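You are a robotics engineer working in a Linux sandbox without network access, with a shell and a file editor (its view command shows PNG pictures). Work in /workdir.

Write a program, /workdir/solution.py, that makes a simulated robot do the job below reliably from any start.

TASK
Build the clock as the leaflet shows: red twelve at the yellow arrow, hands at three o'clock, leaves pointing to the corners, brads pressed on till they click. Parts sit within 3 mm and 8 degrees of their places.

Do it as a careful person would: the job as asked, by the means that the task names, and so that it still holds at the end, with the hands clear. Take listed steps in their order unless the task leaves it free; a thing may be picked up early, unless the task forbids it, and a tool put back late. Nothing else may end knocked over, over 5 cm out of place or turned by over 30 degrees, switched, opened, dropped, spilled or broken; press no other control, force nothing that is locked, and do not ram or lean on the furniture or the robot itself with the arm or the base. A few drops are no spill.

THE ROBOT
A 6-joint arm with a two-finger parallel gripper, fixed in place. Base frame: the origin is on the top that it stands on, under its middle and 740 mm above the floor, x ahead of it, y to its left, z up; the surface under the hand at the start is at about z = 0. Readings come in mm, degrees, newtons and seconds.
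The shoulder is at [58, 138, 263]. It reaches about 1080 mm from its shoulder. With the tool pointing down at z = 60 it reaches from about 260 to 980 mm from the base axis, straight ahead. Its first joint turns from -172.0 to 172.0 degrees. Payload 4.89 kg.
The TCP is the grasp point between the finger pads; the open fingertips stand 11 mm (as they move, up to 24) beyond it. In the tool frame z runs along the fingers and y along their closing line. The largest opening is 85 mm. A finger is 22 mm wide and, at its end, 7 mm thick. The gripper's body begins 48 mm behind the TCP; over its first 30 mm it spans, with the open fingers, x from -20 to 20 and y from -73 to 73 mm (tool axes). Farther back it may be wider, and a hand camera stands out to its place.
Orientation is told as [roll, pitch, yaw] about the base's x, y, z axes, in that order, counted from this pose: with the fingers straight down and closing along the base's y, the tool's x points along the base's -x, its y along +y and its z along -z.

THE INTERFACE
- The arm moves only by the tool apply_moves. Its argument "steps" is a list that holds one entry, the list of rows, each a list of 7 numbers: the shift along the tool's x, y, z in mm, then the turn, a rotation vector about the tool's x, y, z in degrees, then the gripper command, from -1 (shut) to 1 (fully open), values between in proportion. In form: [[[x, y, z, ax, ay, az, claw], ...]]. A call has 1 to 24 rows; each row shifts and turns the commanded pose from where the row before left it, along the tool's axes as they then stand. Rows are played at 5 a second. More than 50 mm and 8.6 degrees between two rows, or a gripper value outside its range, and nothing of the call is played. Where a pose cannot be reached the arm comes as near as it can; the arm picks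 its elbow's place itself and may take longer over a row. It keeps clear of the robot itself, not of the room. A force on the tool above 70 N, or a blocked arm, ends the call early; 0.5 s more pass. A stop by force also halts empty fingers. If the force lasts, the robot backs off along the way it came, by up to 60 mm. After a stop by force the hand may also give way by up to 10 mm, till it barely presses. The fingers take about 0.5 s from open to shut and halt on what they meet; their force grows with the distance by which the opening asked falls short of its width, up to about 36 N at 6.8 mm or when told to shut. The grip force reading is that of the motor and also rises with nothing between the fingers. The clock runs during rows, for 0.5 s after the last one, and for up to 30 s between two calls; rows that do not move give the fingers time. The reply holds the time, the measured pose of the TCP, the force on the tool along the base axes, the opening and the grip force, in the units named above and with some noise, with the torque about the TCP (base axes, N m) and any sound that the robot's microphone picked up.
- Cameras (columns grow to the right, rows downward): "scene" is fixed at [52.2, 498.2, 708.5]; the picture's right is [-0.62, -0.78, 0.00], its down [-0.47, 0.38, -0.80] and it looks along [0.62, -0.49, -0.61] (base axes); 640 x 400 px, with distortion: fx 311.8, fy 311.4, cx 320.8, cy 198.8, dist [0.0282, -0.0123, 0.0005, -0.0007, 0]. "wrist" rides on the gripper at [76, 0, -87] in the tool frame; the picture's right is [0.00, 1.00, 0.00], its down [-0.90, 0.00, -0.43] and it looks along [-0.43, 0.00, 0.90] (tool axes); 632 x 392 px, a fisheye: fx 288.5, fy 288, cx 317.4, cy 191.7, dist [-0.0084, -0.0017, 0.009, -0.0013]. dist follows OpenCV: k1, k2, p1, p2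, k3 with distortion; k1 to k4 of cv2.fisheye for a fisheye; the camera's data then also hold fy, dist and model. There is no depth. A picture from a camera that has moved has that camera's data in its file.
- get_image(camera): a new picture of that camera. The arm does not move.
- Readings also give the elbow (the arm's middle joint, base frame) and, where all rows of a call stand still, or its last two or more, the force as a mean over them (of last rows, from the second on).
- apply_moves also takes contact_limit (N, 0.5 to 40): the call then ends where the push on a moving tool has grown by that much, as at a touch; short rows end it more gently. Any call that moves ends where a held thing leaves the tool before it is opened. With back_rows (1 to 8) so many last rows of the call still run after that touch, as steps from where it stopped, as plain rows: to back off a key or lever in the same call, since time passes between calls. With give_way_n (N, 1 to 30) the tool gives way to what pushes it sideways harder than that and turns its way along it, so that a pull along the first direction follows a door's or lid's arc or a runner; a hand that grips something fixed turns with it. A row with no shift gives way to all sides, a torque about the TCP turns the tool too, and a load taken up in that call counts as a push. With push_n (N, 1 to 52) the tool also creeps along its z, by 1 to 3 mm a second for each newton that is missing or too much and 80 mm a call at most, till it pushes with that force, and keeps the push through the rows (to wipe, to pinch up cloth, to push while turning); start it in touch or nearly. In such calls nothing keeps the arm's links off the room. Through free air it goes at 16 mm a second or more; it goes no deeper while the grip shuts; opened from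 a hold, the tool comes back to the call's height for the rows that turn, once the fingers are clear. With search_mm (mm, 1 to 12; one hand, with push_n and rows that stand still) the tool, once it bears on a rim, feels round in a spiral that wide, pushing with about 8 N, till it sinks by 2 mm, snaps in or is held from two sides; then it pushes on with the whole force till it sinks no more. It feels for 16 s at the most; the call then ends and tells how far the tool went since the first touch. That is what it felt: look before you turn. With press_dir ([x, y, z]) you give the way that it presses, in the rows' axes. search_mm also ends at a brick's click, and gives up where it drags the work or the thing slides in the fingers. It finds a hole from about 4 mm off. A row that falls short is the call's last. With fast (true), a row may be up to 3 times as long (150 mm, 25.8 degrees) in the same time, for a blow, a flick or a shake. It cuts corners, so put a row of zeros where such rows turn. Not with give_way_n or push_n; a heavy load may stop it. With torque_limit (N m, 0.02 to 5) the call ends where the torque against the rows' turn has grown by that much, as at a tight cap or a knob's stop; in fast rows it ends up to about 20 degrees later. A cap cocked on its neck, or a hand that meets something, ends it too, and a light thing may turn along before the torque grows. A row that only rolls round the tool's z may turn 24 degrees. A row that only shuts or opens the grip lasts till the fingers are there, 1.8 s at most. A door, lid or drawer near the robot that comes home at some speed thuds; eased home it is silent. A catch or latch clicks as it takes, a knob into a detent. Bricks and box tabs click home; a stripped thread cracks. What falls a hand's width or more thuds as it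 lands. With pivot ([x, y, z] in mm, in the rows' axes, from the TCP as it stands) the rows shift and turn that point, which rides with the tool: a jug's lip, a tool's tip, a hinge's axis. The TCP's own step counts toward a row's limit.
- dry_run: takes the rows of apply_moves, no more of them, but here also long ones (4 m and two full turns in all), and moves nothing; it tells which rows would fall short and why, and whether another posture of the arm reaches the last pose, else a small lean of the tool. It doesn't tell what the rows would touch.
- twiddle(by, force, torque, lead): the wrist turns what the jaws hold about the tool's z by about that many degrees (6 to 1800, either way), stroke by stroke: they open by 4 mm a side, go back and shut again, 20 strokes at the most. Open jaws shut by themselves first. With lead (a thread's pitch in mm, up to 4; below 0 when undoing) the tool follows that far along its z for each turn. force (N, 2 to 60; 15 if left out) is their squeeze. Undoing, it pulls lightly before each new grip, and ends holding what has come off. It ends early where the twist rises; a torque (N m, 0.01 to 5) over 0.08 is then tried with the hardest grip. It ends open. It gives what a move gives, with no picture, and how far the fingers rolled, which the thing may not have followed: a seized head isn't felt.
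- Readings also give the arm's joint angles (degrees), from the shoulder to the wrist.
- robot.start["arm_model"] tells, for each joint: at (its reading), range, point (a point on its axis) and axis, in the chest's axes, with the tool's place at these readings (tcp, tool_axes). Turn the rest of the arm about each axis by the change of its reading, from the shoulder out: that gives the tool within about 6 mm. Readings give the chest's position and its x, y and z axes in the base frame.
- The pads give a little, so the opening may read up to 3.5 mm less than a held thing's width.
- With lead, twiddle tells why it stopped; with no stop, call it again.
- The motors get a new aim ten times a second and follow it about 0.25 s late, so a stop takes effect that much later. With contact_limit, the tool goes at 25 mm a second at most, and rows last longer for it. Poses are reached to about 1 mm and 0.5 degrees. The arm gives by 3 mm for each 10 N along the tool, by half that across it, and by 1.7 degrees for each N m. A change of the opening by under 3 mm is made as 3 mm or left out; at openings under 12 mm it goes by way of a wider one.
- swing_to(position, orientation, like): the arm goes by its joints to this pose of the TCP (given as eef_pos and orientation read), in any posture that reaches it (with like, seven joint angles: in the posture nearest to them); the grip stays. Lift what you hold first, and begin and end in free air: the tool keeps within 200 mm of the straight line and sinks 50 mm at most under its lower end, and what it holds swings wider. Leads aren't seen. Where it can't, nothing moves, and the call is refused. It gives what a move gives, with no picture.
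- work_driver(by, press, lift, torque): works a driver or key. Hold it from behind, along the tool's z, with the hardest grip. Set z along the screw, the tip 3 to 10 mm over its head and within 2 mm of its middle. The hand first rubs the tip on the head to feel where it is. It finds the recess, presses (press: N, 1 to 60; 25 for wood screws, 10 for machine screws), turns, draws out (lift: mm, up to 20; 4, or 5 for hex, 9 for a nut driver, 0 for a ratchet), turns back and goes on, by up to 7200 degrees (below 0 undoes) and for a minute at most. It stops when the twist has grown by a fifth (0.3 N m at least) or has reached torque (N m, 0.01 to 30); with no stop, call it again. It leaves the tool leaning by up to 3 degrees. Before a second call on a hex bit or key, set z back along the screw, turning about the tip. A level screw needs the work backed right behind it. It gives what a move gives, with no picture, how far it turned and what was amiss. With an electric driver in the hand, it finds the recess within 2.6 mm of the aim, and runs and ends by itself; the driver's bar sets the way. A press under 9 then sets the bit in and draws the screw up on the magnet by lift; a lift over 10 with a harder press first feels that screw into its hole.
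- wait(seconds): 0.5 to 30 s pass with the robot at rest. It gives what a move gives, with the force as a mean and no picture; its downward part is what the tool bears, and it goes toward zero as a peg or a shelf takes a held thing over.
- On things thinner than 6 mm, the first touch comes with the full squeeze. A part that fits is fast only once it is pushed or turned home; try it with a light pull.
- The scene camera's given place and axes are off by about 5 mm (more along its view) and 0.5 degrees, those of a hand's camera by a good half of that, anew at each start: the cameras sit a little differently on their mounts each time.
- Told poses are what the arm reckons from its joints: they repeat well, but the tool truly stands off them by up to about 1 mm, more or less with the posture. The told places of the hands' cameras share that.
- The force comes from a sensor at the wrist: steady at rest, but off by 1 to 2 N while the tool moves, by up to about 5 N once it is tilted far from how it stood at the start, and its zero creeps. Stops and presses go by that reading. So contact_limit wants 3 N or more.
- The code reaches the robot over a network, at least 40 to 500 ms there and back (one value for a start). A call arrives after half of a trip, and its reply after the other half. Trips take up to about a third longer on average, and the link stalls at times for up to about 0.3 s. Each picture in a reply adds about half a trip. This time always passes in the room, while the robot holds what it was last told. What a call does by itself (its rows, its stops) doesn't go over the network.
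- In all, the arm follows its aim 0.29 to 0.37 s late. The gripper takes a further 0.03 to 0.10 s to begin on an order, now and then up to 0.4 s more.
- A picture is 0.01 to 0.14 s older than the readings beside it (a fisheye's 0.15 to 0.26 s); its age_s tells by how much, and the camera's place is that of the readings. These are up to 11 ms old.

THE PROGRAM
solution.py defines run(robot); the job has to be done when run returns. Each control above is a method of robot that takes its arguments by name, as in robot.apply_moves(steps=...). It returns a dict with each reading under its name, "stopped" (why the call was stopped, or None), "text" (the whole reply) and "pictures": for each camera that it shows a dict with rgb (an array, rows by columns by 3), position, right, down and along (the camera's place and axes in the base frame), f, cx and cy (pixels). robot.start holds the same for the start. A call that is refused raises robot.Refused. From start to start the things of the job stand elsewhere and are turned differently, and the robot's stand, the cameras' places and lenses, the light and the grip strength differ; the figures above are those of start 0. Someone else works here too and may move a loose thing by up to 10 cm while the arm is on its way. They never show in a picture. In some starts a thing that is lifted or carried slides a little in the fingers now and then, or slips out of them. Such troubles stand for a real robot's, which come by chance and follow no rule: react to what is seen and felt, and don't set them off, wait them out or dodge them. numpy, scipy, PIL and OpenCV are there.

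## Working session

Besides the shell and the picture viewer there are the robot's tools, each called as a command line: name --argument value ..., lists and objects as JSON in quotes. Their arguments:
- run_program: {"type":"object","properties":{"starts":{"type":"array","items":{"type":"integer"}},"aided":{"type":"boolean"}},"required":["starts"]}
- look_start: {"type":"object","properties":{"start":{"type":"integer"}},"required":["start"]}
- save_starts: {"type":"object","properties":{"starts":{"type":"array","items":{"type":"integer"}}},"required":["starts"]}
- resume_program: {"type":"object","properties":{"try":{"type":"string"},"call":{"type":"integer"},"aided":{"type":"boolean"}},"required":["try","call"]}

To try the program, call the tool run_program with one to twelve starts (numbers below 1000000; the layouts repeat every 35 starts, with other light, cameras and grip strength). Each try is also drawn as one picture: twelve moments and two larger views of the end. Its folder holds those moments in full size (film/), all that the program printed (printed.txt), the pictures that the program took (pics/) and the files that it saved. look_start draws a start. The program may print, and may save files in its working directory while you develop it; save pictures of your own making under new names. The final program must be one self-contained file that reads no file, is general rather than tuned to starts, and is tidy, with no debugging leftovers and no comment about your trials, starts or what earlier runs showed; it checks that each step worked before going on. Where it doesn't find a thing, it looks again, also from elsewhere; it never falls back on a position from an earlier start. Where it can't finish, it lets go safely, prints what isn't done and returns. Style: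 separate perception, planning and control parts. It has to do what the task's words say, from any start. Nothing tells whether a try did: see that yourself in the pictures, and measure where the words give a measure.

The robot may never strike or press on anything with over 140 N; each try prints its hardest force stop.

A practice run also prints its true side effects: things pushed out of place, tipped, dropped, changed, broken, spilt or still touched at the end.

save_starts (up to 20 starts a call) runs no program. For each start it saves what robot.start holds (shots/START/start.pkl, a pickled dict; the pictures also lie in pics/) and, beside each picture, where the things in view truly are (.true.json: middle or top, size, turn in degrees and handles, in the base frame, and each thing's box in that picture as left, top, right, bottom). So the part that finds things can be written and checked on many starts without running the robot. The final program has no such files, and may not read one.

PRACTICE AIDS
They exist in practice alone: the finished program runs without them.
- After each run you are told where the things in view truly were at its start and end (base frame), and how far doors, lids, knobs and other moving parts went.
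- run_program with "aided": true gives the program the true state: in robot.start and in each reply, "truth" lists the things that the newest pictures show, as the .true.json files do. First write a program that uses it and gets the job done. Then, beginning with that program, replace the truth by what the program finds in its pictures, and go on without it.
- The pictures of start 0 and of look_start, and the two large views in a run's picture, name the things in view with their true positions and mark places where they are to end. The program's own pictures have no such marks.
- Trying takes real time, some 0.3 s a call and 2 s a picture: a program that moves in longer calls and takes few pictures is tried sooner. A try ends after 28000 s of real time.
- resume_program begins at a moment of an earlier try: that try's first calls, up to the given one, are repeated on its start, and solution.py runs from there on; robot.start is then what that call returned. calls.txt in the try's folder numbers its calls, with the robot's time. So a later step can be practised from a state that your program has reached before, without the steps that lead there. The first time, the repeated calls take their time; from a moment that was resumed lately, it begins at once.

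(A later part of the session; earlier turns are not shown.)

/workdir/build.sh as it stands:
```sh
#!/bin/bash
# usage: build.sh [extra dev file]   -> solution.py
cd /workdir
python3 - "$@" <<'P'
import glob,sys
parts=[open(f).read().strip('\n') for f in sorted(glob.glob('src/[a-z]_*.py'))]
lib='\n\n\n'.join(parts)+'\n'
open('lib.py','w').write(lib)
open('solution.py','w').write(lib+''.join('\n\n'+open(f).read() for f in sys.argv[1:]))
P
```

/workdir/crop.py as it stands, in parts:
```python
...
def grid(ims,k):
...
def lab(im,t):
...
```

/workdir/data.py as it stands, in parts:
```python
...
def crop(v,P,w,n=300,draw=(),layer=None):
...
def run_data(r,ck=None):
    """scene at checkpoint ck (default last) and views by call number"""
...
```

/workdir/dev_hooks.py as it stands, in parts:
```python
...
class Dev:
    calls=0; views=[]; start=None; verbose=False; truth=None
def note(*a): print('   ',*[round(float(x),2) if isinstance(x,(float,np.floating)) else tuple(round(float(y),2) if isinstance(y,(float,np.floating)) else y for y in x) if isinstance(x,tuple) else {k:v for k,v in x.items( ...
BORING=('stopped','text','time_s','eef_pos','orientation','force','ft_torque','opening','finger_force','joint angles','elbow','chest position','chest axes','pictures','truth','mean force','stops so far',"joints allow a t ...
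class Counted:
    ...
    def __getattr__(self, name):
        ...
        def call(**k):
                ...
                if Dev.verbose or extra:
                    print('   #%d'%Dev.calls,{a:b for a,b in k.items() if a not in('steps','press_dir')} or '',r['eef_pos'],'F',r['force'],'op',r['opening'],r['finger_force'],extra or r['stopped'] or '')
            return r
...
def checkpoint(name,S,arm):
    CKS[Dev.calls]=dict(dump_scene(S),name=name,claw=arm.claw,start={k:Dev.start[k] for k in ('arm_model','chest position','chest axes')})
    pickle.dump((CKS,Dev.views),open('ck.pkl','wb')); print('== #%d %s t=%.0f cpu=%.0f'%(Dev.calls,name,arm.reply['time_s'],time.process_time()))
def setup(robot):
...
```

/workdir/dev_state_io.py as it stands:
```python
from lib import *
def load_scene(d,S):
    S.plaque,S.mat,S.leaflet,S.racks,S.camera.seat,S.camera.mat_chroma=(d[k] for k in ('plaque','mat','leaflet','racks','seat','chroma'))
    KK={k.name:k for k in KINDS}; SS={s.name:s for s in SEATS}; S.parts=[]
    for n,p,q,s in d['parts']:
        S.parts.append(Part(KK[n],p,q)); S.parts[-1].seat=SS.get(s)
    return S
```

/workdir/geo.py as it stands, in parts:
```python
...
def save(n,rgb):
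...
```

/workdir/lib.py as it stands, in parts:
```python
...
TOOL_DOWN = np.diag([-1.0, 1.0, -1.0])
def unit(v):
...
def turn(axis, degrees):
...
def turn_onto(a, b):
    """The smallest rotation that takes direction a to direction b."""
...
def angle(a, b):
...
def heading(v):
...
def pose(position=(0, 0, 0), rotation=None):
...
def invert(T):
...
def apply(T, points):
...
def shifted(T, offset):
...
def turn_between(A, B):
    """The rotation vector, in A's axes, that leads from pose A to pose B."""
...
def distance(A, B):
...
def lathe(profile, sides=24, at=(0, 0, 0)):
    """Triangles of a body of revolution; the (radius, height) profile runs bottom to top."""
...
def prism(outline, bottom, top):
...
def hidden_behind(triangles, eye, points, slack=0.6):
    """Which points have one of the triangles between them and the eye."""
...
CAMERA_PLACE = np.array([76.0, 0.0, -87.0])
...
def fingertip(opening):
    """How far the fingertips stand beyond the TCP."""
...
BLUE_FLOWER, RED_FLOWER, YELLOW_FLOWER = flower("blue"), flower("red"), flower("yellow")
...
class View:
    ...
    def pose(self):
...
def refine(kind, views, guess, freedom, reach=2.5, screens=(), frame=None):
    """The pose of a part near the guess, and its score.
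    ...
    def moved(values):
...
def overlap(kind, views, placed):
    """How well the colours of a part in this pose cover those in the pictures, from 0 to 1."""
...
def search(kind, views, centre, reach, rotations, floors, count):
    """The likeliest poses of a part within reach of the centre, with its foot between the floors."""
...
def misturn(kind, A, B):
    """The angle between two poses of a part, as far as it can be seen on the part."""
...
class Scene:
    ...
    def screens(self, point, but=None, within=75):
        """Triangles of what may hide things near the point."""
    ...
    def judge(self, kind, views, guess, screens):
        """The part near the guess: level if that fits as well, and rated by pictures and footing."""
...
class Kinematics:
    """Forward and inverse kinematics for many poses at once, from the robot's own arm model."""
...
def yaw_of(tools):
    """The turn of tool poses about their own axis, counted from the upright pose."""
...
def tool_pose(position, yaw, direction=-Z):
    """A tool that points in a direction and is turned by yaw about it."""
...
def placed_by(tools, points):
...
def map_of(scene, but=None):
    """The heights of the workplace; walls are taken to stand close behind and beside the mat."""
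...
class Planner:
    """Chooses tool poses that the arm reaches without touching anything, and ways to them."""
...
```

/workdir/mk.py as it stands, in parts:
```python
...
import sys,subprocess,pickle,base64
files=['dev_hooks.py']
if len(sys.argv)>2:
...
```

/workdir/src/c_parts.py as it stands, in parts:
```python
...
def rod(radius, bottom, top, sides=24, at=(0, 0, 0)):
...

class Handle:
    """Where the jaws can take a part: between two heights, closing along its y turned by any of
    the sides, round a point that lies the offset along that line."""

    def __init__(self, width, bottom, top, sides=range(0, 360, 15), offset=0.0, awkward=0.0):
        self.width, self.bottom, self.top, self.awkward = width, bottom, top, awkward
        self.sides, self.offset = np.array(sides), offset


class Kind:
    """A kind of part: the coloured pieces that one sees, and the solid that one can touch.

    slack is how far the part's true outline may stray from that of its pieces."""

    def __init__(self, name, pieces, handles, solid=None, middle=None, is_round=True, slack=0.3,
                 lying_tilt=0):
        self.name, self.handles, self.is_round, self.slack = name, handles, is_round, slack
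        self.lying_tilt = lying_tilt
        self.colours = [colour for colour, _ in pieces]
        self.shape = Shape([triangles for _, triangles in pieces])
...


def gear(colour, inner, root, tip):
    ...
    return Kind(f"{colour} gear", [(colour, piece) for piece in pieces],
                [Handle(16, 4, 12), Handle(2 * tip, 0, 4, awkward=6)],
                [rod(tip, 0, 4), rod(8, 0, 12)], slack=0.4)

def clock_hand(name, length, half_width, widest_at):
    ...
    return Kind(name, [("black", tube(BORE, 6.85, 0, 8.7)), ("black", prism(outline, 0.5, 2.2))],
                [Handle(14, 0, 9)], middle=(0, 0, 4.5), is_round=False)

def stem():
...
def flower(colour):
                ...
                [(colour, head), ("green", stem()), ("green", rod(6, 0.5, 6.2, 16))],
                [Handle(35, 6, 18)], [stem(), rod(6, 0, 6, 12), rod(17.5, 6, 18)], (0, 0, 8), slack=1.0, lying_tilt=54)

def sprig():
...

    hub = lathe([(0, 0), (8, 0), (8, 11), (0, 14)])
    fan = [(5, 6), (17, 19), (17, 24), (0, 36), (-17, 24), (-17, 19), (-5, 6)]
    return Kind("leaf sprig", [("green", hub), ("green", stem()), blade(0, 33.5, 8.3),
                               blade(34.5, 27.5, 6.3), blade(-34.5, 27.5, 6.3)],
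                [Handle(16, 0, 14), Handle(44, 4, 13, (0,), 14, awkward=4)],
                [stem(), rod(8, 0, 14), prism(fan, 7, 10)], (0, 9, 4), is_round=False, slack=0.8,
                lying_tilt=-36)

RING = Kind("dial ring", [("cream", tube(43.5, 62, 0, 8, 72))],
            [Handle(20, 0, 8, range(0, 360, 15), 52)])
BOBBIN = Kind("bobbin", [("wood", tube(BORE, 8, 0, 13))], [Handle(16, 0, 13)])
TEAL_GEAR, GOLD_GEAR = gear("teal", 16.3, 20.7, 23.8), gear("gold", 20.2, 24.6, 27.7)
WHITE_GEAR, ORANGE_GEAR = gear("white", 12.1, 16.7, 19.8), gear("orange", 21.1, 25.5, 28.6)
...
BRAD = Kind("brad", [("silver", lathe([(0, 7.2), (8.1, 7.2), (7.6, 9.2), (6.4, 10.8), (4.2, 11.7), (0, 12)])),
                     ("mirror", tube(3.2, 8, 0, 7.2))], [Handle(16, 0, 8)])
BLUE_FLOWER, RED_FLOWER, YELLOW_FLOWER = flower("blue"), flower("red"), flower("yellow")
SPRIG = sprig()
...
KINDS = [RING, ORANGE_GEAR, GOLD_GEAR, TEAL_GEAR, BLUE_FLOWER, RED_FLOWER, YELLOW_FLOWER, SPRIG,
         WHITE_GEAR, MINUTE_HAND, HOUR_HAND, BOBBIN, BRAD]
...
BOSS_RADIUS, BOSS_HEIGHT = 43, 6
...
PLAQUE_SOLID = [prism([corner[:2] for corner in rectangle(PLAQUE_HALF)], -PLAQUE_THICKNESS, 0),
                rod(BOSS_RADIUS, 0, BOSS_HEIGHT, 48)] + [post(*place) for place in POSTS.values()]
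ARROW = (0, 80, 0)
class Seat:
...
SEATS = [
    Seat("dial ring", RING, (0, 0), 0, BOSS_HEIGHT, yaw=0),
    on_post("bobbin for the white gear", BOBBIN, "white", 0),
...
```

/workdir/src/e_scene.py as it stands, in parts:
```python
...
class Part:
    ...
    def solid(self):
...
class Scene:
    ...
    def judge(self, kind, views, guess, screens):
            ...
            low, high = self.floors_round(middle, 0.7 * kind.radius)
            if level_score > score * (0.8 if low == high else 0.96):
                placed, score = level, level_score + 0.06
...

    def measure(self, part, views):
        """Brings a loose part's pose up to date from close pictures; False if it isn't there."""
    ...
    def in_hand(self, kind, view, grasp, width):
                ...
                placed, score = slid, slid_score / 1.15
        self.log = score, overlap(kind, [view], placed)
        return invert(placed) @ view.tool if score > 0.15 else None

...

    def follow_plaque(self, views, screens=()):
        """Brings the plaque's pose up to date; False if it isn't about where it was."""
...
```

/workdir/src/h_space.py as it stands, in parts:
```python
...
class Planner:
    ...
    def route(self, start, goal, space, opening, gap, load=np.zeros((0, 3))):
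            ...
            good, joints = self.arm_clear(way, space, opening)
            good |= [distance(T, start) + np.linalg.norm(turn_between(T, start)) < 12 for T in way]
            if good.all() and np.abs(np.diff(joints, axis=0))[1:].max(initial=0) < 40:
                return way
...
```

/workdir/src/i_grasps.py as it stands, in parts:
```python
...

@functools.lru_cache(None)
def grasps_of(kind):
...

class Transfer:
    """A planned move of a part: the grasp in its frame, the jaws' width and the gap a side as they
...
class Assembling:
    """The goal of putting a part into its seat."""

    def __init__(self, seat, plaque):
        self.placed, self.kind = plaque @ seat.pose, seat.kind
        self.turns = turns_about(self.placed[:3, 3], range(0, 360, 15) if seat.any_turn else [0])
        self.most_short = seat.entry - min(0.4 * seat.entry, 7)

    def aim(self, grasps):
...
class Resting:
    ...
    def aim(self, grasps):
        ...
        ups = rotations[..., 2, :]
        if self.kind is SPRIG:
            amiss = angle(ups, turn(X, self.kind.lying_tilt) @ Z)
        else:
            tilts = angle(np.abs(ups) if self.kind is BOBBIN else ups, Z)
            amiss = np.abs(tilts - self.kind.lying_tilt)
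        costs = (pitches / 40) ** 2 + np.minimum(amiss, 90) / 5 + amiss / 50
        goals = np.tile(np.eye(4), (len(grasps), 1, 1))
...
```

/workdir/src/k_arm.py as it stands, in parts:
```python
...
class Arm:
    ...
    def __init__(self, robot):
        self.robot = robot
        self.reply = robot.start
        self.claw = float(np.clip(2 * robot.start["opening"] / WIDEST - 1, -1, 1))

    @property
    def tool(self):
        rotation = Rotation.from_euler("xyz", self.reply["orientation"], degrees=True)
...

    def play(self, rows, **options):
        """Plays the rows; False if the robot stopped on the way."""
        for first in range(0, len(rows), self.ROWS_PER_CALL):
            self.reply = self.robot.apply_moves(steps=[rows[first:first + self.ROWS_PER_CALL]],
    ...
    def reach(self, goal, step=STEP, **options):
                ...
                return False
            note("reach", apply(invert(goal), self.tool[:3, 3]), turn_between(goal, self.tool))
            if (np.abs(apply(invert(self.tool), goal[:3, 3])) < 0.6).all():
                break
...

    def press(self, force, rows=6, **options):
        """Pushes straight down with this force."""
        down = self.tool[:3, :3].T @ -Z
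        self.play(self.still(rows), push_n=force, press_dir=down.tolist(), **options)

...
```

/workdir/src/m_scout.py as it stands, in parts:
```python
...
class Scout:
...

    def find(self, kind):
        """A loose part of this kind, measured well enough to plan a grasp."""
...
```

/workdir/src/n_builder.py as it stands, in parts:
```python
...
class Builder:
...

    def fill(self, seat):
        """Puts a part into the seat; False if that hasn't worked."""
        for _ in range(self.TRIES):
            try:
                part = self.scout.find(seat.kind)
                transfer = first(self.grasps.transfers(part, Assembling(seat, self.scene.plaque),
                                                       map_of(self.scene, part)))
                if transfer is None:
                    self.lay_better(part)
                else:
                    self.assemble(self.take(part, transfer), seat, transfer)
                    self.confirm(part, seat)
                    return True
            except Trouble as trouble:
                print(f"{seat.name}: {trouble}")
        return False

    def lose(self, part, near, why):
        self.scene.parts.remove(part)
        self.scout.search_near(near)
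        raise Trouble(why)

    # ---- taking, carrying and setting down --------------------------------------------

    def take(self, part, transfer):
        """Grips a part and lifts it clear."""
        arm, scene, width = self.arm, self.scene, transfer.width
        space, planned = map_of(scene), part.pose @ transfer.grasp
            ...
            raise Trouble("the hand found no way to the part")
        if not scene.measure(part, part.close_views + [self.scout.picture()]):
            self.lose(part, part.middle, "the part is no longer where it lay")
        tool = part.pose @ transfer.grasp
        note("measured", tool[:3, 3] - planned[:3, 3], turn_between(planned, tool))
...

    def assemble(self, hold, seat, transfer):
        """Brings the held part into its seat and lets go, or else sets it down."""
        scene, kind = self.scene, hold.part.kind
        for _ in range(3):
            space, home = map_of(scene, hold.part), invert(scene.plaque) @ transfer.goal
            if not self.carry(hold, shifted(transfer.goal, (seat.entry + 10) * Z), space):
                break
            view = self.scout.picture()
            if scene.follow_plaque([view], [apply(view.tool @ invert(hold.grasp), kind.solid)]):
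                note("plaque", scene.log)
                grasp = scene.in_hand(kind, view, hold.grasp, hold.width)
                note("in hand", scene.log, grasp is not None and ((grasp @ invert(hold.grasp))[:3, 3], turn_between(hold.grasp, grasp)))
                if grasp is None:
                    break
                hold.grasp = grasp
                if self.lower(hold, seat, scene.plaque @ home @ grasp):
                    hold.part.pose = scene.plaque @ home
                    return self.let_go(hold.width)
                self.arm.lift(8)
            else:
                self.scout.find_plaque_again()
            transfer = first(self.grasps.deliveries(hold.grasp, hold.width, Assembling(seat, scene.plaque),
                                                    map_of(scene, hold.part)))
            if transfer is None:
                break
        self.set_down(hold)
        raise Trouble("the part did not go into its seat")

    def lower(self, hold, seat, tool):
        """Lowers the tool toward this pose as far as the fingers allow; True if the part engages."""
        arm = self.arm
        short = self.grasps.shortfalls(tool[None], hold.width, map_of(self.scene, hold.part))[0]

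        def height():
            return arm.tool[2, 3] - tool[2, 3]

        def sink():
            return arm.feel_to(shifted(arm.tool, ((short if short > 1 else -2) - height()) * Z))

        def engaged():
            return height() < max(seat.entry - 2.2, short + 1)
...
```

View /workdir/v/a.png

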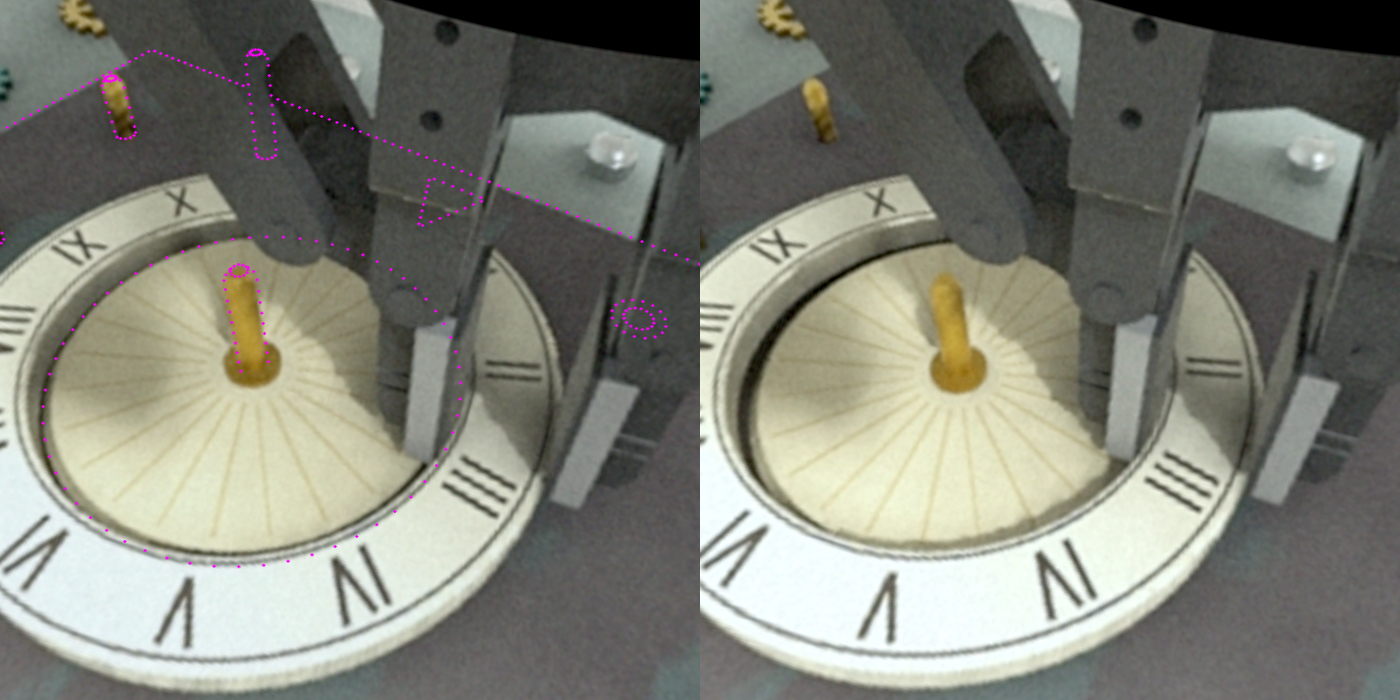

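```bash
cd /workdir && cat > t.py <<'E'
from data import *
S,V=run_data('017_start2',369)
ns=[n for n in V.numbers if 336<n<403]; print(ns)
ims=[]
f=[p for p in S.parts if p.kind is YELLOW_FLOWER][0]
for n in ns:
    v=V[n]
    if n in [x for x in ns if 369<x<376]:
        p=S.judge(f.kind,[v],f.pose,S.screens(f.middle,f)); print(p.pose,p.quality)
        ims.append(lab(crop(v,f.middle,70,370,[(f.kind,p.pose)]),n))
    ims.append(lab(crop(v,apply(v.tool,(0,0,22 if v.opening<38 else 50)),70,370),n))
save('v/a.png',grid(ims[3:],4))
E
python3 t.py
```

```text
[339, 344, 350, 354, 361, 368, 372, 378, 386, 391, 397, 402]
[[   0.99   -0.11    0.1   321.9 ]
 [   0.1     0.99    0.08 -377.44]
 [  -0.11   -0.07    0.99   14.2 ]
 [   0.      0.      0.      1.  ]] 1.2528197991057497
```

View /workdir/v/a.png

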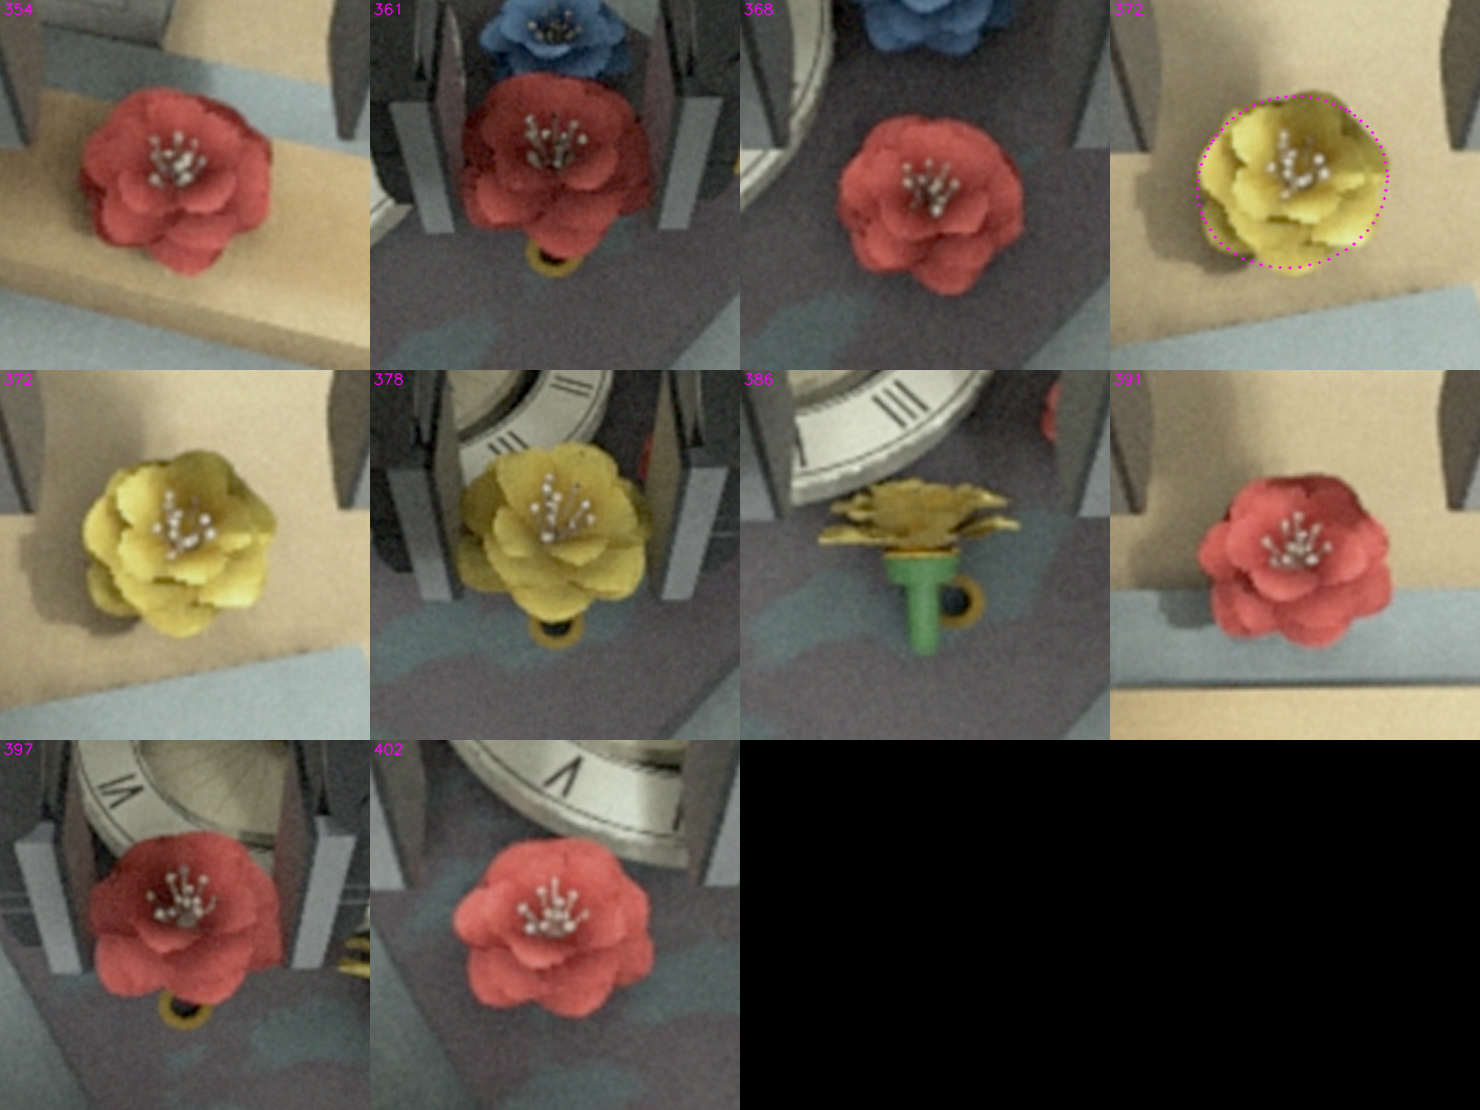

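```bash
cd /workdir
python3 - <<'E'
import re
def sub(f,a,b,n=1):
    s=open(f).read(); assert s.count(a)>=1,(f,a); open(f,'w').write(s.replace(a,b) if n==0 else s.replace(a,b,n))
f='src/c_parts.py'
s=open(f).read()
i,j=s.index('class Handle:'),s.index('class Kind:')
s=s[:i]+'''class Handle:
    """Where the jaws can take a part: closing along its y turned by any of the sides, round a point
    that lies the offset along that line. They bear on upright lines: (across, bottom, top)."""

    def __init__(self, width, lines, sides=range(0, 360, 15), offset=0.0, awkward=0.0):
        self.width, self.sides, self.offset, self.awkward = width, np.array(sides), offset, awkward
        self.lines = [np.array([(across, offset, z) for z in np.arange(bottom + 0.25, top, 0.5)])
                      for across, bottom, top in lines]


'''+s[j:]
open(f,'w').write(s)
sub(f,'[Handle(16, 4, 12), Handle(2 * tip, 0, 4, awkward=6)]','[Handle(16, [(0, 4, 12)]), Handle(2 * tip, [(0, 0, 4)], awkward=6)]')
sub(f,'[Handle(14, 0, 9)]','[Handle(14, [(0, 0, 9)])]')
sub(f,'''[Handle(35, 6, 18)], [stem(), rod(6, 0, 6, 12), rod(17.5, 6, 18)], (0, 0, 8), slack=1.0, lying_tilt=54)''',
'''[Handle(35, [(0, 6, 18)])], [stem(), rod(6, 0, 6, 12), rod(17.5, 6, 18)],
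                (0, 0, 8), slack=1.0, lying_tilt=54)''')
sub(f,'''    hub = lathe([(0, 0), (8, 0), (8, 11), (0, 14)])
    fan = [(5, 6), (17, 19), (17, 24), (0, 36), (-17, 24), (-17, 19), (-5, 6)]
''','''    def span(side):
        """The grip from the back of the hub to the rim of the fan."""
        across, along, _ = turn(Z, -side) @ fan
        return Handle(along + 25, [(0, 0, 13), (across, 5, 12)], [side], (along + 9) / 2,
                      0.5 + (side / 40) ** 2)

    hub, fan = lathe([(0, 0), (8, 0), (8, 11), (0, 14)]), np.array([0, 19, 0])
''')
sub(f,'''[Handle(16, 0, 14), Handle(44, 4, 13, (0,), 14, awkward=4)],
                [stem(), rod(8, 0, 14), prism(fan, 7, 10)], (0, 9, 4), is_round=False, slack=0.8,
                lying_tilt=-36)''','''[Handle(16, [(0, 0, 13)]), *map(span, range(-42, 43, 14))],
                [stem(), rod(8, 0, 14), rod(17, 7, 10, at=fan)], (0, 9, 4), is_round=False, slack=0.8,
                lying_tilt=90)''')
sub(f,'[Handle(20, 0, 8, range(0, 360, 15), 52)]','[Handle(20, [(0, 0, 8)], offset=52)]')
sub(f,'[Handle(16, 0, 13)])\nTEAL','[Handle(16, [(0, 0, 13)])])\nTEAL')
sub(f,'[Handle(16, 0, 8)]','[Handle(16, [(0, 0, 8)])]')
sub(f,'rod(BOSS_RADIUS, 0, BOSS_HEIGHT, 48)]','rod(BOSS_RADIUS, 0, BOSS_HEIGHT + 1, 48)]')
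sub(f,'Seat("dial ring", RING, (0, 0), 0, BOSS_HEIGHT, yaw=0)','Seat("dial ring", RING, (0, 0), 0, BOSS_HEIGHT + 2, yaw=0)')

f='src/i_grasps.py'
s=open(f).read()
i,j=s.index('@functools.lru_cache(None)'),s.index('class Transfer:')
s=s[:i]+'''def stem_hidden(kind, tools):
    """For tool poses in a part's frame, whether the part hides its own stem from the camera."""
    triangles = kind.shape.triangles
    return kind.has_stem & hidden_behind(triangles[triangles[..., 2].min(axis=1) > -1], -6 * Z,
                                         placed_by(tools, CAMERA_PLACE[None])[:, 0])


def bearing_cost(lines, depth, aside):
    """What it costs that pads which reach this deep cover only so much of the lines."""
    cost = abs(aside) / 4 + 0.15 * max(0, 4 - depth)
    for line in lines:
        length = 0.5 * len(line)
        covered = 0.5 * np.sum((line[:, 2] < depth - 0.3) & (np.abs(line[:, 0] - aside) < 10))
        if covered < min(3.9, 0.6 * length) or depth > len(lines[0]) / 4 + 5:
            return np.inf
        cost += 0.5 * max(0, min(0.85 * length, 9) - covered)
    return cost


@functools.lru_cache(None)
def grasps_of(kind):
    """Every way to hold a part: tool poses in the part's frame, their widths and their costs."""
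    surface = surface_points(kind.solid)
    poses, widths, costs = [], [], []
    for handle in kind.handles:
        centre, sides = pose(np.concatenate(handle.lines).mean(axis=0)), spins(handle.sides)
        tip = fingertip(handle.width)
        for pitch, flip in itertools.product(np.arange(-180, 180, 6.0), (0, 180)[:1 + bool(handle.offset)]):
            level = centre @ pose(rotation=turn(Y, pitch) @ turn(Z, flip) @ TOOL_DOWN)
            lines = [apply(invert(level), line) for line in handle.lines]
            blind = 1.8 * stem_hidden(kind, sides @ level @ pose((5 - tip) * Z))
            in_the_way = []
            for side in sides[:1] if kind.is_round else sides:
                points = apply(invert(side @ level), surface)
                out = np.abs(points[:, 1]) - handle.width / 2
                in_the_way.append(points[(out > 0.7) & (out < 14)])
            for depth, aside in itertools.product(np.arange(-1.5, 12.1, 1.0), (0, -4, 4, -7.5, 7.5)):
                cost = handle.awkward + bearing_cost(lines, depth, aside)
                if np.isfinite(cost):
                    free = np.resize([not np.any((np.abs(points[:, 0] - aside) < 11.8)
                                                 & (points[:, 2] < depth + 1.2))
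                                      for points in in_the_way], len(sides))
                    poses.append(sides[free] @ level @ pose((aside, 0, depth - tip)))
                    widths += [handle.width] * free.sum()
                    costs.append(cost + blind[free])
    return np.concatenate(poses).astype(np.float32), np.array(widths), np.concatenate(costs)


'''+s[j:]
open(f,'w').write(s)
sub(f,'''    """The goal of putting a part into its seat."""

    def __init__(self, seat, plaque):
        self.placed, self.kind = plaque @ seat.pose, seat.kind
        self.turns = turns_about(self.placed[:3, 3], range(0, 360, 15) if seat.any_turn else [0])
        self.most_short = seat.entry - min(0.4 * seat.entry, 7)
''','''    """The goal of putting a part into its seat, turned at most by the swing from how it belongs."""

    def __init__(self, seat, plaque, swing=0):
        self.placed, self.kind = plaque @ seat.pose, seat.kind
        swing = 165 if seat.any_turn else swing
        self.turns = turns_about(self.placed[:3, 3], range(-swing, swing + 1 + 15 * seat.any_turn, 15))
        self.most_short = seat.entry - min(0.4 * seat.entry, 7)
''')
sub(f,'''        if self.kind is SPRIG:
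            amiss = angle(ups, turn(X, self.kind.lying_tilt) @ Z)
        else:
            tilts = angle(np.abs(ups) if self.kind is BOBBIN else ups, Z)
            amiss = np.abs(tilts - self.kind.lying_tilt)
''','''        amiss = np.abs(angle(np.abs(ups) if self.kind is BOBBIN else ups, Z) - self.kind.lying_tilt)
        if self.kind is SPRIG:
            amiss += 40 * np.maximum(0, -ups[..., 1])
''')
E
./build.sh; cat > t.py <<'E'
from data import *
S,V=run_data('017_start2')
import pickle
C=V.C[max(V.C)]
P=Planner(Kinematics(C['start'])); G=GraspPlanner(P)
for k in KINDS:
    t=time.time(); g=grasps_of(k); print(k.name,len(g[0]),round(time.time()-t,1),end='; ')
print()
def show(part,goal):
    t=time.time(); tr=next(iter(G.transfers(part,goal,map_of(S,part))),None)
    if tr is None: print('none',round(time.time()-t,1)); return
    a,b=part.pose@tr.grasp,tr.goal@tr.grasp
    print('w',round(tr.width),'gap',tr.gap,'tilts',angle(a[:3,2],-Z).round(),angle(b[:3,2],-Z).round(),'tip',apply(tr.grasp,fingertip(tr.width)*Z),'short',round(tr.short,1),'yaw',round(heading(invert(S.plaque)[:3,:3]@tr.goal[:3,0])),'blind',stem_hidden(part.kind,tr.grasp[None]),round(time.time()-t,1))
leaf=[p for p in S.parts if p.kind is SPRIG and p.seat is None][0]
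for sw in (0,90): show(leaf,Assembling(SEATS[-1],S.plaque,sw))
S,V=run_data('017_start2',424)
leaf=[p for p in S.parts if p.kind is SPRIG and p.seat is None][0]
for sw in (0,90): show(leaf,Assembling(SEATS[-1],S.plaque,sw))
S,V=run_data('017_start2',403)
for leaf in [p for p in S.parts if p.kind is SPRIG and p.seat is None]:
  for sw in (0,90): show(leaf,Assembling(SEATS[-2],S.plaque,sw))
S,V=run_data('017_start2',336)
for seat in SEATS[-6:-2]:
  for p in [p for p in S.parts if p.kind is seat.kind]: show(p,Assembling(seat,S.plaque))
E
OMP_NUM_THREADS=1 python3 t.py
```

```text
dial ring 12960 0.2; orange gear 48408 0.2; gold gear 48456 0.2; teal gear 48456 0.2; blue flower 86592 0.1; red flower 86592 0.1; yellow flower 86592 0.1; leaf sprig 34446 2.0; white gear 48504 0.2; minute hand 21774 0.5; hour hand 20028 0.5; bobbin 94944 0.1; brad 64320 0.1; 
none 0.4
w 42 gap 5.5 tilts 42.0 48.0 tip [-5.59 11.62  4.86] short 4.3 yaw -148 blind [False] 0.1
none 0.2
w 39 gap 5.5 tilts 24.0 24.0 tip [-0.65 14.97  5.63] short 0.0 yaw -103 blind [ True] 0.2
w 44 gap 5.5 tilts 0.0 0.0 tip [ 0.  14.   2.7] short 0.0 yaw -47 blind [ True] 0.2
w 44 gap 5.5 tilts 0.0 0.0 tip [ 0.  14.   2.7] short 0.0 yaw -62 blind [ True] 0.2
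w 39 gap 5.5 tilts 24.0 24.0 tip [-0.65 14.97  5.63] short 0.0 yaw -47 blind [ True] 0.1
w 39 gap 5.5 tilts 24.0 24.0 tip [-0.65 14.97  5.63] short 0.0 yaw 28 blind [ True] 0.1
w 35 gap 5.5 tilts 18.0 18.0 tip [ 1.34 -0.36  7.72] short 0.0 yaw -180 blind [False] 0.4
w 35 gap 5.5 tilts 18.0 18.0 tip [ 2.01 -1.16  4.87] short 0.0 yaw 105 blind [False] 0.4
w 35 gap 5.5 tilts 18.0 18.0 tip [ 1.64 -1.64  4.87] short 0.0 yaw 120 blind [False] 0.5
w 35 gap 5.5 tilts 18.0 18.0 tip [ 1.16 -2.01  4.87] short 0.0 yaw -90 blind [False] 0.4
w 35 gap 5.5 tilts 18.0 18.0 tip [ 2.01 -1.16  4.87] short 0.0 yaw -60 blind [False] 0.4
w 35 gap 5.5 tilts 18.0 18.0 tip [ 1.64 -1.64  4.87] short 0.0 yaw -45 blind [False] 0.5
```

```bash
cd /workdir && cat > ed.py <<'E'
def sub(f,a,b):
    f='src/'+f if not f.startswith(('src/','dev')) else f
    s=open(f).read(); assert s.count(a)==1,(f,s.count(a),a); open(f,'w').write(s.replace(a,b))
def between(f,a,b,new):
    f='src/'+f if not f.startswith(('src/','dev')) else f
    s=open(f).read(); i=s.index(a); j=s.index(b,i) if b else len(s); open(f,'w').write(s[:i]+new+s[j:])
E
python3 - <<'E'
from ed import *
sub('i_grasps.py','-6 * Z,','-8 * Z,')
sub('e_scene.py','''            if level_score > score * (0.8 if low == high else 0.96):''','''            if level_score > score * (0.8 if low == high or kind.has_stem else 0.96):''')
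between('e_scene.py','    def measure(self','    def follow_plaque','''    def measure(self, part, view):
        """Refines a loose part's pose from a close picture; False if it doesn't lie as was thought."""
        screens, kind = self.screens(part.middle, part), part.kind
        seen = self.judge(kind, [view], part.pose, screens)
        if seen.quality > LIKELY and part.close_views:
            seen = self.judge(kind, part.close_views + [view], part.pose, screens)
        note("measure", seen.quality, seen.middle - part.middle, misturn(kind, seen.pose, part.pose))
        if seen.quality < LIKELY or misturn(kind, seen.pose, part.pose) > 6:
            return False
        if seen.tilt < 0.1:
            gap = self.gap_under(kind, part.pose)
            guess = pose(part.pose[:3, 3] - gap * Z * (abs(gap) < 2), seen.pose[:3, :3])
            seen.pose = refine(kind, [view], guess, [2, 2, 0, 0, 0, 0 if kind.is_round else 6],
                               2.5, screens)[0]
        part.pose = seen.pose
        return True

    def in_hand(self, kind, view, grasp, width):
        """The grasp as the picture shows it, or None if the part is not where the jaws took it."""
        frame = view.tool @ pose((fingertip(width) - 5) * Z)
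        guess, spin = view.tool @ invert(grasp), 0 if kind.is_round else 6
        lean = 3 * (kind.has_stem and not stem_hidden(kind, grasp[None])[0])
        aside = 1 if lean else 0.1
        placed, score = refine(kind, [view], guess, [1, aside, 0, lean, lean, spin], 1.6, (), frame)
        for start in (0, 3, 6):
            slid, slid_score = refine(kind, [view], shifted(guess, -start * Z),
                                      [2, aside, 2, lean, 8, spin], 2.5, (), frame)
            if slid_score > 1.15 * score + 0.01:
                placed, score = slid, slid_score / 1.15
        note("in hand", score, overlap(kind, [view], placed), (placed - guess)[:3, 3] @ view.tool[:3, :3], turn_between(view.tool, placed @ grasp))
        return invert(placed) @ view.tool if score > 0.15 else None

    def on_seat(self, part, seat, views):
        """The part as it sits on the axis of a seat, at whatever height and however turned."""
        kind, home = part.kind, self.plaque @ seat.pose
        screens = self.screens(home[:3, 3], part)
        upright = turn_onto(part.pose[:3, 2], Z) @ part.pose[:3, :3]
        fits = []
        for height in np.arange(0, seat.entry + 3, 3):
            guess = pose(home[:3, 3] + height * Z, upright)
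            fits.append(refine(kind, views, guess, [0.4, 0.4, 2, 0, 0, 0 if kind.is_round else 8],
                               1.6, screens, pose(guess[:3, 3])))
        placed, score = max(fits, key=lambda fit: fit[1] + overlap(kind, views, fit[0]))
        if kind is RING:
            placed, score = refine(kind, views, placed, [2, 2, 2, 3, 3, 0], 4, screens)
            placed = turned_to_twelve(views, placed)[0]
        note("on seat", score, overlap(kind, views, placed), (placed - home)[:3, 3], turn_between(home, placed))
        return Part(kind, placed, score + overlap(kind, views, placed))

    def sits(self, part, seat):
        """Whether the part's pose is that of the seat, as nearly as the pictures can tell."""
        home = self.plaque @ seat.pose
        amiss = angle(part.pose[:3, 2], Z) if seat.any_turn else np.linalg.norm(turn_between(home, part.pose))
        height = (part.pose - home)[2, 3]
        return (np.linalg.norm((part.pose - home)[:2, 3]) < 2.2 and amiss < 4
                and -3 < height < (1.6 if part.kind is RING else 2.4))

''')
sub('e_scene.py','''        self.log = score
        if score > 0.3:''','''        note("plaque", score, (placed - self.plaque)[:3, 3])
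        if score > 0.3:''')
sub('h_space.py','''            good |= [distance(T, start) + np.linalg.norm(turn_between(T, start)) < 12 for T in way]
''','''            rising = [np.linalg.norm((T - start)[:2, 3]) + np.linalg.norm(turn_between(T, start)) < 8
                      for T in way]
            if any(rising):
                good[rising], joints[rising], _ = self.in_reach(way[rising], opening)
''')
between('k_arm.py','    @property\n    def heard','    @property\n    def stopped','')
sub('k_arm.py','''        self.reply = robot.start
''','''        self.reply, self.clicks = robot.start, 0
''')
sub('k_arm.py','''                                                **options)
''','''                                                **options)
            self.clicks += any(sound in str(self.reply.get("heard")) for sound in ("snap", "click"))
''')
sub('k_arm.py','''            note("reach", apply(invert(goal), self.tool[:3, 3]), turn_between(goal, self.tool))
''','')
sub('k_arm.py','''    def press(self, force, rows=6, **options):''','''    def press(self, force):''')
sub('k_arm.py','''self.play(self.still(rows), push_n=force, press_dir=down.tolist(), **options)''','''self.play(self.still(6), push_n=force, press_dir=down.tolist())''')
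between('m_scout.py','    def find(self, kind):',None,'''    def find(self, seat):
        """A loose part for the seat, measured well enough to plan a grasp; one that is in the
        seat's way comes first."""
        surveys, place = list(self.SURVEYS), (self.scene.plaque @ seat.pose)[:3, 3]
        while True:
            loose = [part for part in self.scene.parts if part.kind is seat.kind and part.seat is None]
            if loose:
                part = min(loose, key=lambda part: (not part.covers(place, 25), len(part.failed), part.tilt))
                if part.close_views or (part.tilt < 0.1 and part.kind is not SPRIG) or self.inspect(part):
                    return part
                self.search_near(part.middle)
            elif surveys:
                self.gather(self.survey(surveys.pop(0)))
            else:
                raise Trouble(f"no loose {seat.kind.name} is to be found")
''')
between('n_builder.py','    def fill(self','    def lose(self','''    def fill(self, seat):
        """Puts a part into the seat; False if that hasn't worked."""
        for _ in range(self.TRIES):
            try:
                part = self.scout.find(seat)
                transfer = self.plan(part, seat)
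                if transfer is None:
                    self.lay_better(part)
                    continue
                clicks = self.arm.clicks
                self.assemble(self.take(part, transfer), seat, transfer)
                if self.confirm(part, seat):
                    return part.kind is not BRAD or self.arm.clicks > clicks or self.snap(part)
            except Trouble as trouble:
                print(f"{seat.name}: {trouble}")
        return False

    def plan(self, part, seat):
        """The move into the seat; a sprig that can't go in as it belongs goes in turned at first."""
        space = map_of(self.scene, part)
        for swing in (0, 45, 90) if part.kind is SPRIG else (0,):
            transfer = first(self.grasps.transfers(part, Assembling(seat, self.scene.plaque, swing), space))
            if transfer is not None:
                return transfer
        return None

''')
sub('n_builder.py','''        if not scene.measure(part, part.close_views + [self.scout.picture()]):
            self.lose(part, part.middle, "the part is no longer where it lay")
''','''        if not scene.measure(part, self.scout.picture()):
            self.scout.review(part)
            raise Trouble("the part does not lie as it did")
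''')
between('n_builder.py','    def assemble(self',None,'''    def assemble(self, hold, seat, transfer):
        """Brings the held part into its seat and lets go, or else sets it down."""
        scene, part = self.scene, hold.part
        home = invert(scene.plaque) @ transfer.goal
        for aside in (0, 0, 1.8, -1.8):
            if not self.hover(hold, seat, home):
                break
            tool = scene.plaque @ home @ hold.grasp
            if self.lower(hold, seat, shifted(tool, aside * unit(tool[:3, 0] * (1, 1, 0)))):
                part.pose = scene.plaque @ home
                return self.let_go(hold.width)
            self.arm.lift(8)
        self.set_down(hold)
        raise Trouble("the part did not go into its seat")

    def hover(self, hold, seat, home):
        """Brings the held part over its seat, and measures both; False if that doesn't work.

        The first look is from above all posts, in case the plaque has been moved."""
        scene, kind = self.scene, hold.part.kind
        heights = [seat.entry + 10]
        if distance(self.arm.tool, scene.plaque @ home @ hold.grasp) > seat.entry + 20:
            heights.insert(0, max(heights[0], 62 - seat.pose[2, 3]))
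        for height in heights:
            for _ in range(3):
                if not self.carry(hold, shifted(scene.plaque @ home, height * Z), map_of(scene, hold.part)):
                    return False
                view = self.scout.picture()
                if scene.follow_plaque([view], [apply(view.tool @ invert(hold.grasp), kind.solid)]):
                    break
                self.scout.find_plaque_again()
            else:
                return False
        grasp = scene.in_hand(kind, view, hold.grasp, hold.width)
        hold.grasp = hold.grasp if grasp is None else grasp
        return grasp is not None

    def lower(self, hold, seat, tool):
        """Lowers the tool toward this pose as far as the fingers allow; True if the part engages."""
        arm = self.arm
        short = self.grasps.shortfalls(tool[None], hold.width, map_of(self.scene, hold.part))[0]
        arm.reach(shifted(tool, (seat.entry + 4) * Z), 12)
        note("above", (arm.tool - tool)[:2, 3])
        arm.feel_to(shifted(arm.tool, (tool[2, 3] + (short if short > 1 else -2) - arm.tool[2, 3]) * Z))
        self.check(hold)
        note("height", arm.tool[2, 3] - tool[2, 3], short)
        return arm.tool[2, 3] - tool[2, 3] < seat.entry - (1 if hold.part.kind is RING else 2.5)

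    def confirm(self, part, seat):
        """Looks whether a part that has been let go sits in its seat; if not, how it lies."""
        scene, scout = self.scene, self.scout
        views = [scout.picture()]
        scene.follow_plaque(views, [part.solid])
        seen = scene.on_seat(part, seat, views)
        if seen.quality < SURE * seat.kind.plainness or not scene.sits(seen, seat):
            views = scout.look_round(part.middle, 135 + part.kind.radius / 2)
            seen = scene.on_seat(part, seat, views)
        if seen.quality < LIKELY * seat.kind.plainness:
            scout.review(part)
            raise Trouble("the part is not in its seat")
        part.pose, part.close_views, part.failed = seen.pose, views, []
        if scene.sits(part, seat):
            part.seat = seat
        return part.seat is seat

    def snap(self, brad):
        """Presses a brad with the shut fingertips, harder and harder; True as soon as it clicks."""
        arm, space, clicks = self.arm, map_of(self.scene), self.arm.clicks
        top = np.array([*brad.pose[:2, 3], brad.solid[..., 2].max()])
        tool = tool_pose(top + fingertip(0) * Z, yaw_of(arm.tool))
        self.scout.set_opening(0, space)
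        if self.scout.travel(shifted(tool, 10 * Z), space, 5):
            arm.feel_to(shifted(tool, -3 * Z))
            for force in self.PRESSES:
                if arm.clicks == clicks:
                    arm.press(force)
                    note("press", force, arm.tool[2, 3] - tool[2, 3])
            arm.lift(30)
        return arm.clicks > clicks
''')
sub('c_parts.py','''    slack is how far the part's true outline may stray from that of its pieces."""

    def __init__(self, name, pieces, handles, solid=None, middle=None, is_round=True, slack=0.3,
                 lying_tilt=0):
        self.name, self.handles, self.is_round, self.slack = name, handles, is_round, slack
        self.lying_tilt = lying_tilt
''','''    slack is how far the part's true outline may stray from that of its pieces, and plainness
    how well it shows against the dark plaque."""

    def __init__(self, name, pieces, handles, solid=None, middle=None, is_round=True, slack=0.3,
                 lying_tilt=0, plainness=1.0):
        self.name, self.handles, self.is_round, self.slack = name, handles, is_round, slack
        self.lying_tilt, self.plainness = lying_tilt, plainness
''')
sub('c_parts.py','middle=(0, 0, 4.5), is_round=False)','middle=(0, 0, 4.5), is_round=False, plainness=0.55)')
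sub('dev_hooks.py',"def note(*a): print('   ',*[","LOG=open('log.txt','w',buffering=1)\n_print=print\ndef print(*a): _print(*a); _print(*a,file=LOG)\ndef log(*a): _print(*a,file=LOG)\ndef note(*a): log('   ',Dev.calls,*[")
sub('dev_hooks.py',"print('   #%d'","log('   #%d'")
sub('dev_hooks.py',"print('== #%d","log('== #%d")
E
sed -n 1,12p dev_hooks.py | cut -c1-200; cat > dev_run.py <<'E'
def run(robot):
    robot,arm,P,S=setup(robot); scout=Scout(arm,P,S); B=Builder(scout)
    try:
        if S.plaque is None: scout.find_workplace()
        for seat in SEATS:
            if any(p.seat is seat for p in S.parts): continue
            arm.play(arm.still(1)); checkpoint(seat.name,S,arm)
            if not B.fill(seat): print('FAILED',seat.name); break
        else: print('done')
    finally:
        arm.play(arm.still(1)); checkpoint('end',S,arm)
    scout.look_at(S.plaque[:3,3],260,map_of(S))
E
python3 mk.py dev_run.py 012_start2 54
```

```text
import pickle, base64, time
np.set_printoptions(suppress=True, linewidth=170, precision=2)
class Dev:
    calls=0; views=[]; start=None; verbose=False; truth=None
LOG=open('log.txt','w',buffering=1)
_print=print
def print(*a): _print(*a); _print(*a,file=LOG)
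def log(*a): _print(*a,file=LOG)
def note(*a): log('   ',Dev.calls,*[round(float(x),2) if isinstance(x,(float,np.floating)) else tuple(round(float(y),2) if isinstance(y,(float,np.floating)) else y for y in x) if isinstance(x,tuple) e
BORING=('stopped','text','time_s','eef_pos','orientation','force','ft_torque','opening','finger_force','joint angles','elbow','chest position','chest axes','pictures','truth','mean force','stops so fa
class Counted:
    def __init__(self, robot):
```

resume_program --try "012_start2" --call 54

```text
start 2: the program ran to its end; ended at 1318 s after 551 calls; force stops 0; side effects: none; picture: runs/021_start2/film.png
truly, at the start (base frame, mm): clock plaque middle [442.0, 53.0, 35.0], turned -135.0 degrees; cream dial ring middle [283.0, -120.0, 12.0], turned -95.0 degrees; short hour hand middle [565.0, 218.0, 13.0], turned -45.0 degrees; long minute hand middle [632.0, 285.0, 12.0], turned -45.0 degrees; gold gear middle [682.0, 95.0, 14.0], turned -135.0 degrees; teal gear middle [619.0, 159.0, 14.0], turned -135.0 degrees; orange gear middle [801.0, 92.0, 10.0], turned 66.0 degrees; wooden bobbin middle [725.0, 176.0, 15.0], turned -49.0 degrees; white gear middle [822.0, 240.0, 14.0], turned -67.0 degrees; wooden bobbin middle [740.0, 231.0, 15.0], turned 14.0 degrees; red cast flower middle [385.0, -216.0, 28.0], turned -135.0 degrees; yellow cast flower middle [323.0, -377.0, 16.0], turned 35.0 degrees; red cast flower middle [354.0, -309.0, 24.0], turned 159.0 degrees; blue cast flower middle [435.0, -166.0, 28.0], turned -135.0 degrees; green leaf sprig middle [173.0, -193.0, 26.0], turned 135.0 degrees; green leaf sprig middle [223.0, -243.0, 26.0], turned 135.0 degrees
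truly, at the end (base frame, mm): clock plaque middle [442.0, 53.0, 35.0], turned -135.0 degrees; cream dial ring middle [443.0, 52.0, 32.0], turned -135.0 degrees; short hour hand middle [434.0, 42.0, 43.0], turned 140.0 degrees; long minute hand middle [459.0, 37.0, 51.0], turned -134.0 degrees; gold gear middle [547.0, 85.0, 34.0], turned -123.0 degrees; teal gear middle [468.0, 161.0, 34.0], turned -130.0 degrees; orange gear middle [503.0, 118.0, 47.0], turned 164.0 degrees; wooden bobbin middle [502.0, 117.0, 35.0], turned -51.0 degrees; white gear middle [530.0, 43.0, 47.0], turned -85.0 degrees; red cast flower middle [392.0, -36.0, 30.0], turned -164.0 degrees; yellow cast flower middle [354.0, 2.0, 30.0], turned 165.0 degrees; red cast flower middle [353.0, 58.0, 30.0], turned -20.0 degrees; blue cast flower middle [448.0, -38.0, 30.0], turned -150.0 degrees; green leaf sprig middle [569.0, 260.0, 22.0], turned -112.0 degrees; green leaf sprig middle [215.0, -250.0, 26.0], turned 123.0 degrees; silver brad middle [530.0, 43.0, 60.0], turned 92.0 degrees
dial ring: the part does not lie as it did
orange gear: the part does not lie as it did
upper leaves: the jaws did not close on the part as planned
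upper leaves: the jaws did not close on the part as planned
upper leaves: the jaws did not close on the part as planned
upper leaves: the jaws did not close on the part as planned
upper leaves: the jaws did not close on the part as planned
upper leaves: the jaws did not close on the part as planned
upper leaves: the jaws did not close on the part as planned
upper leaves: the jaws did not close on the part as planned
upper leaves: the jaws did not close on the part as planned
FAILED upper leaves
```

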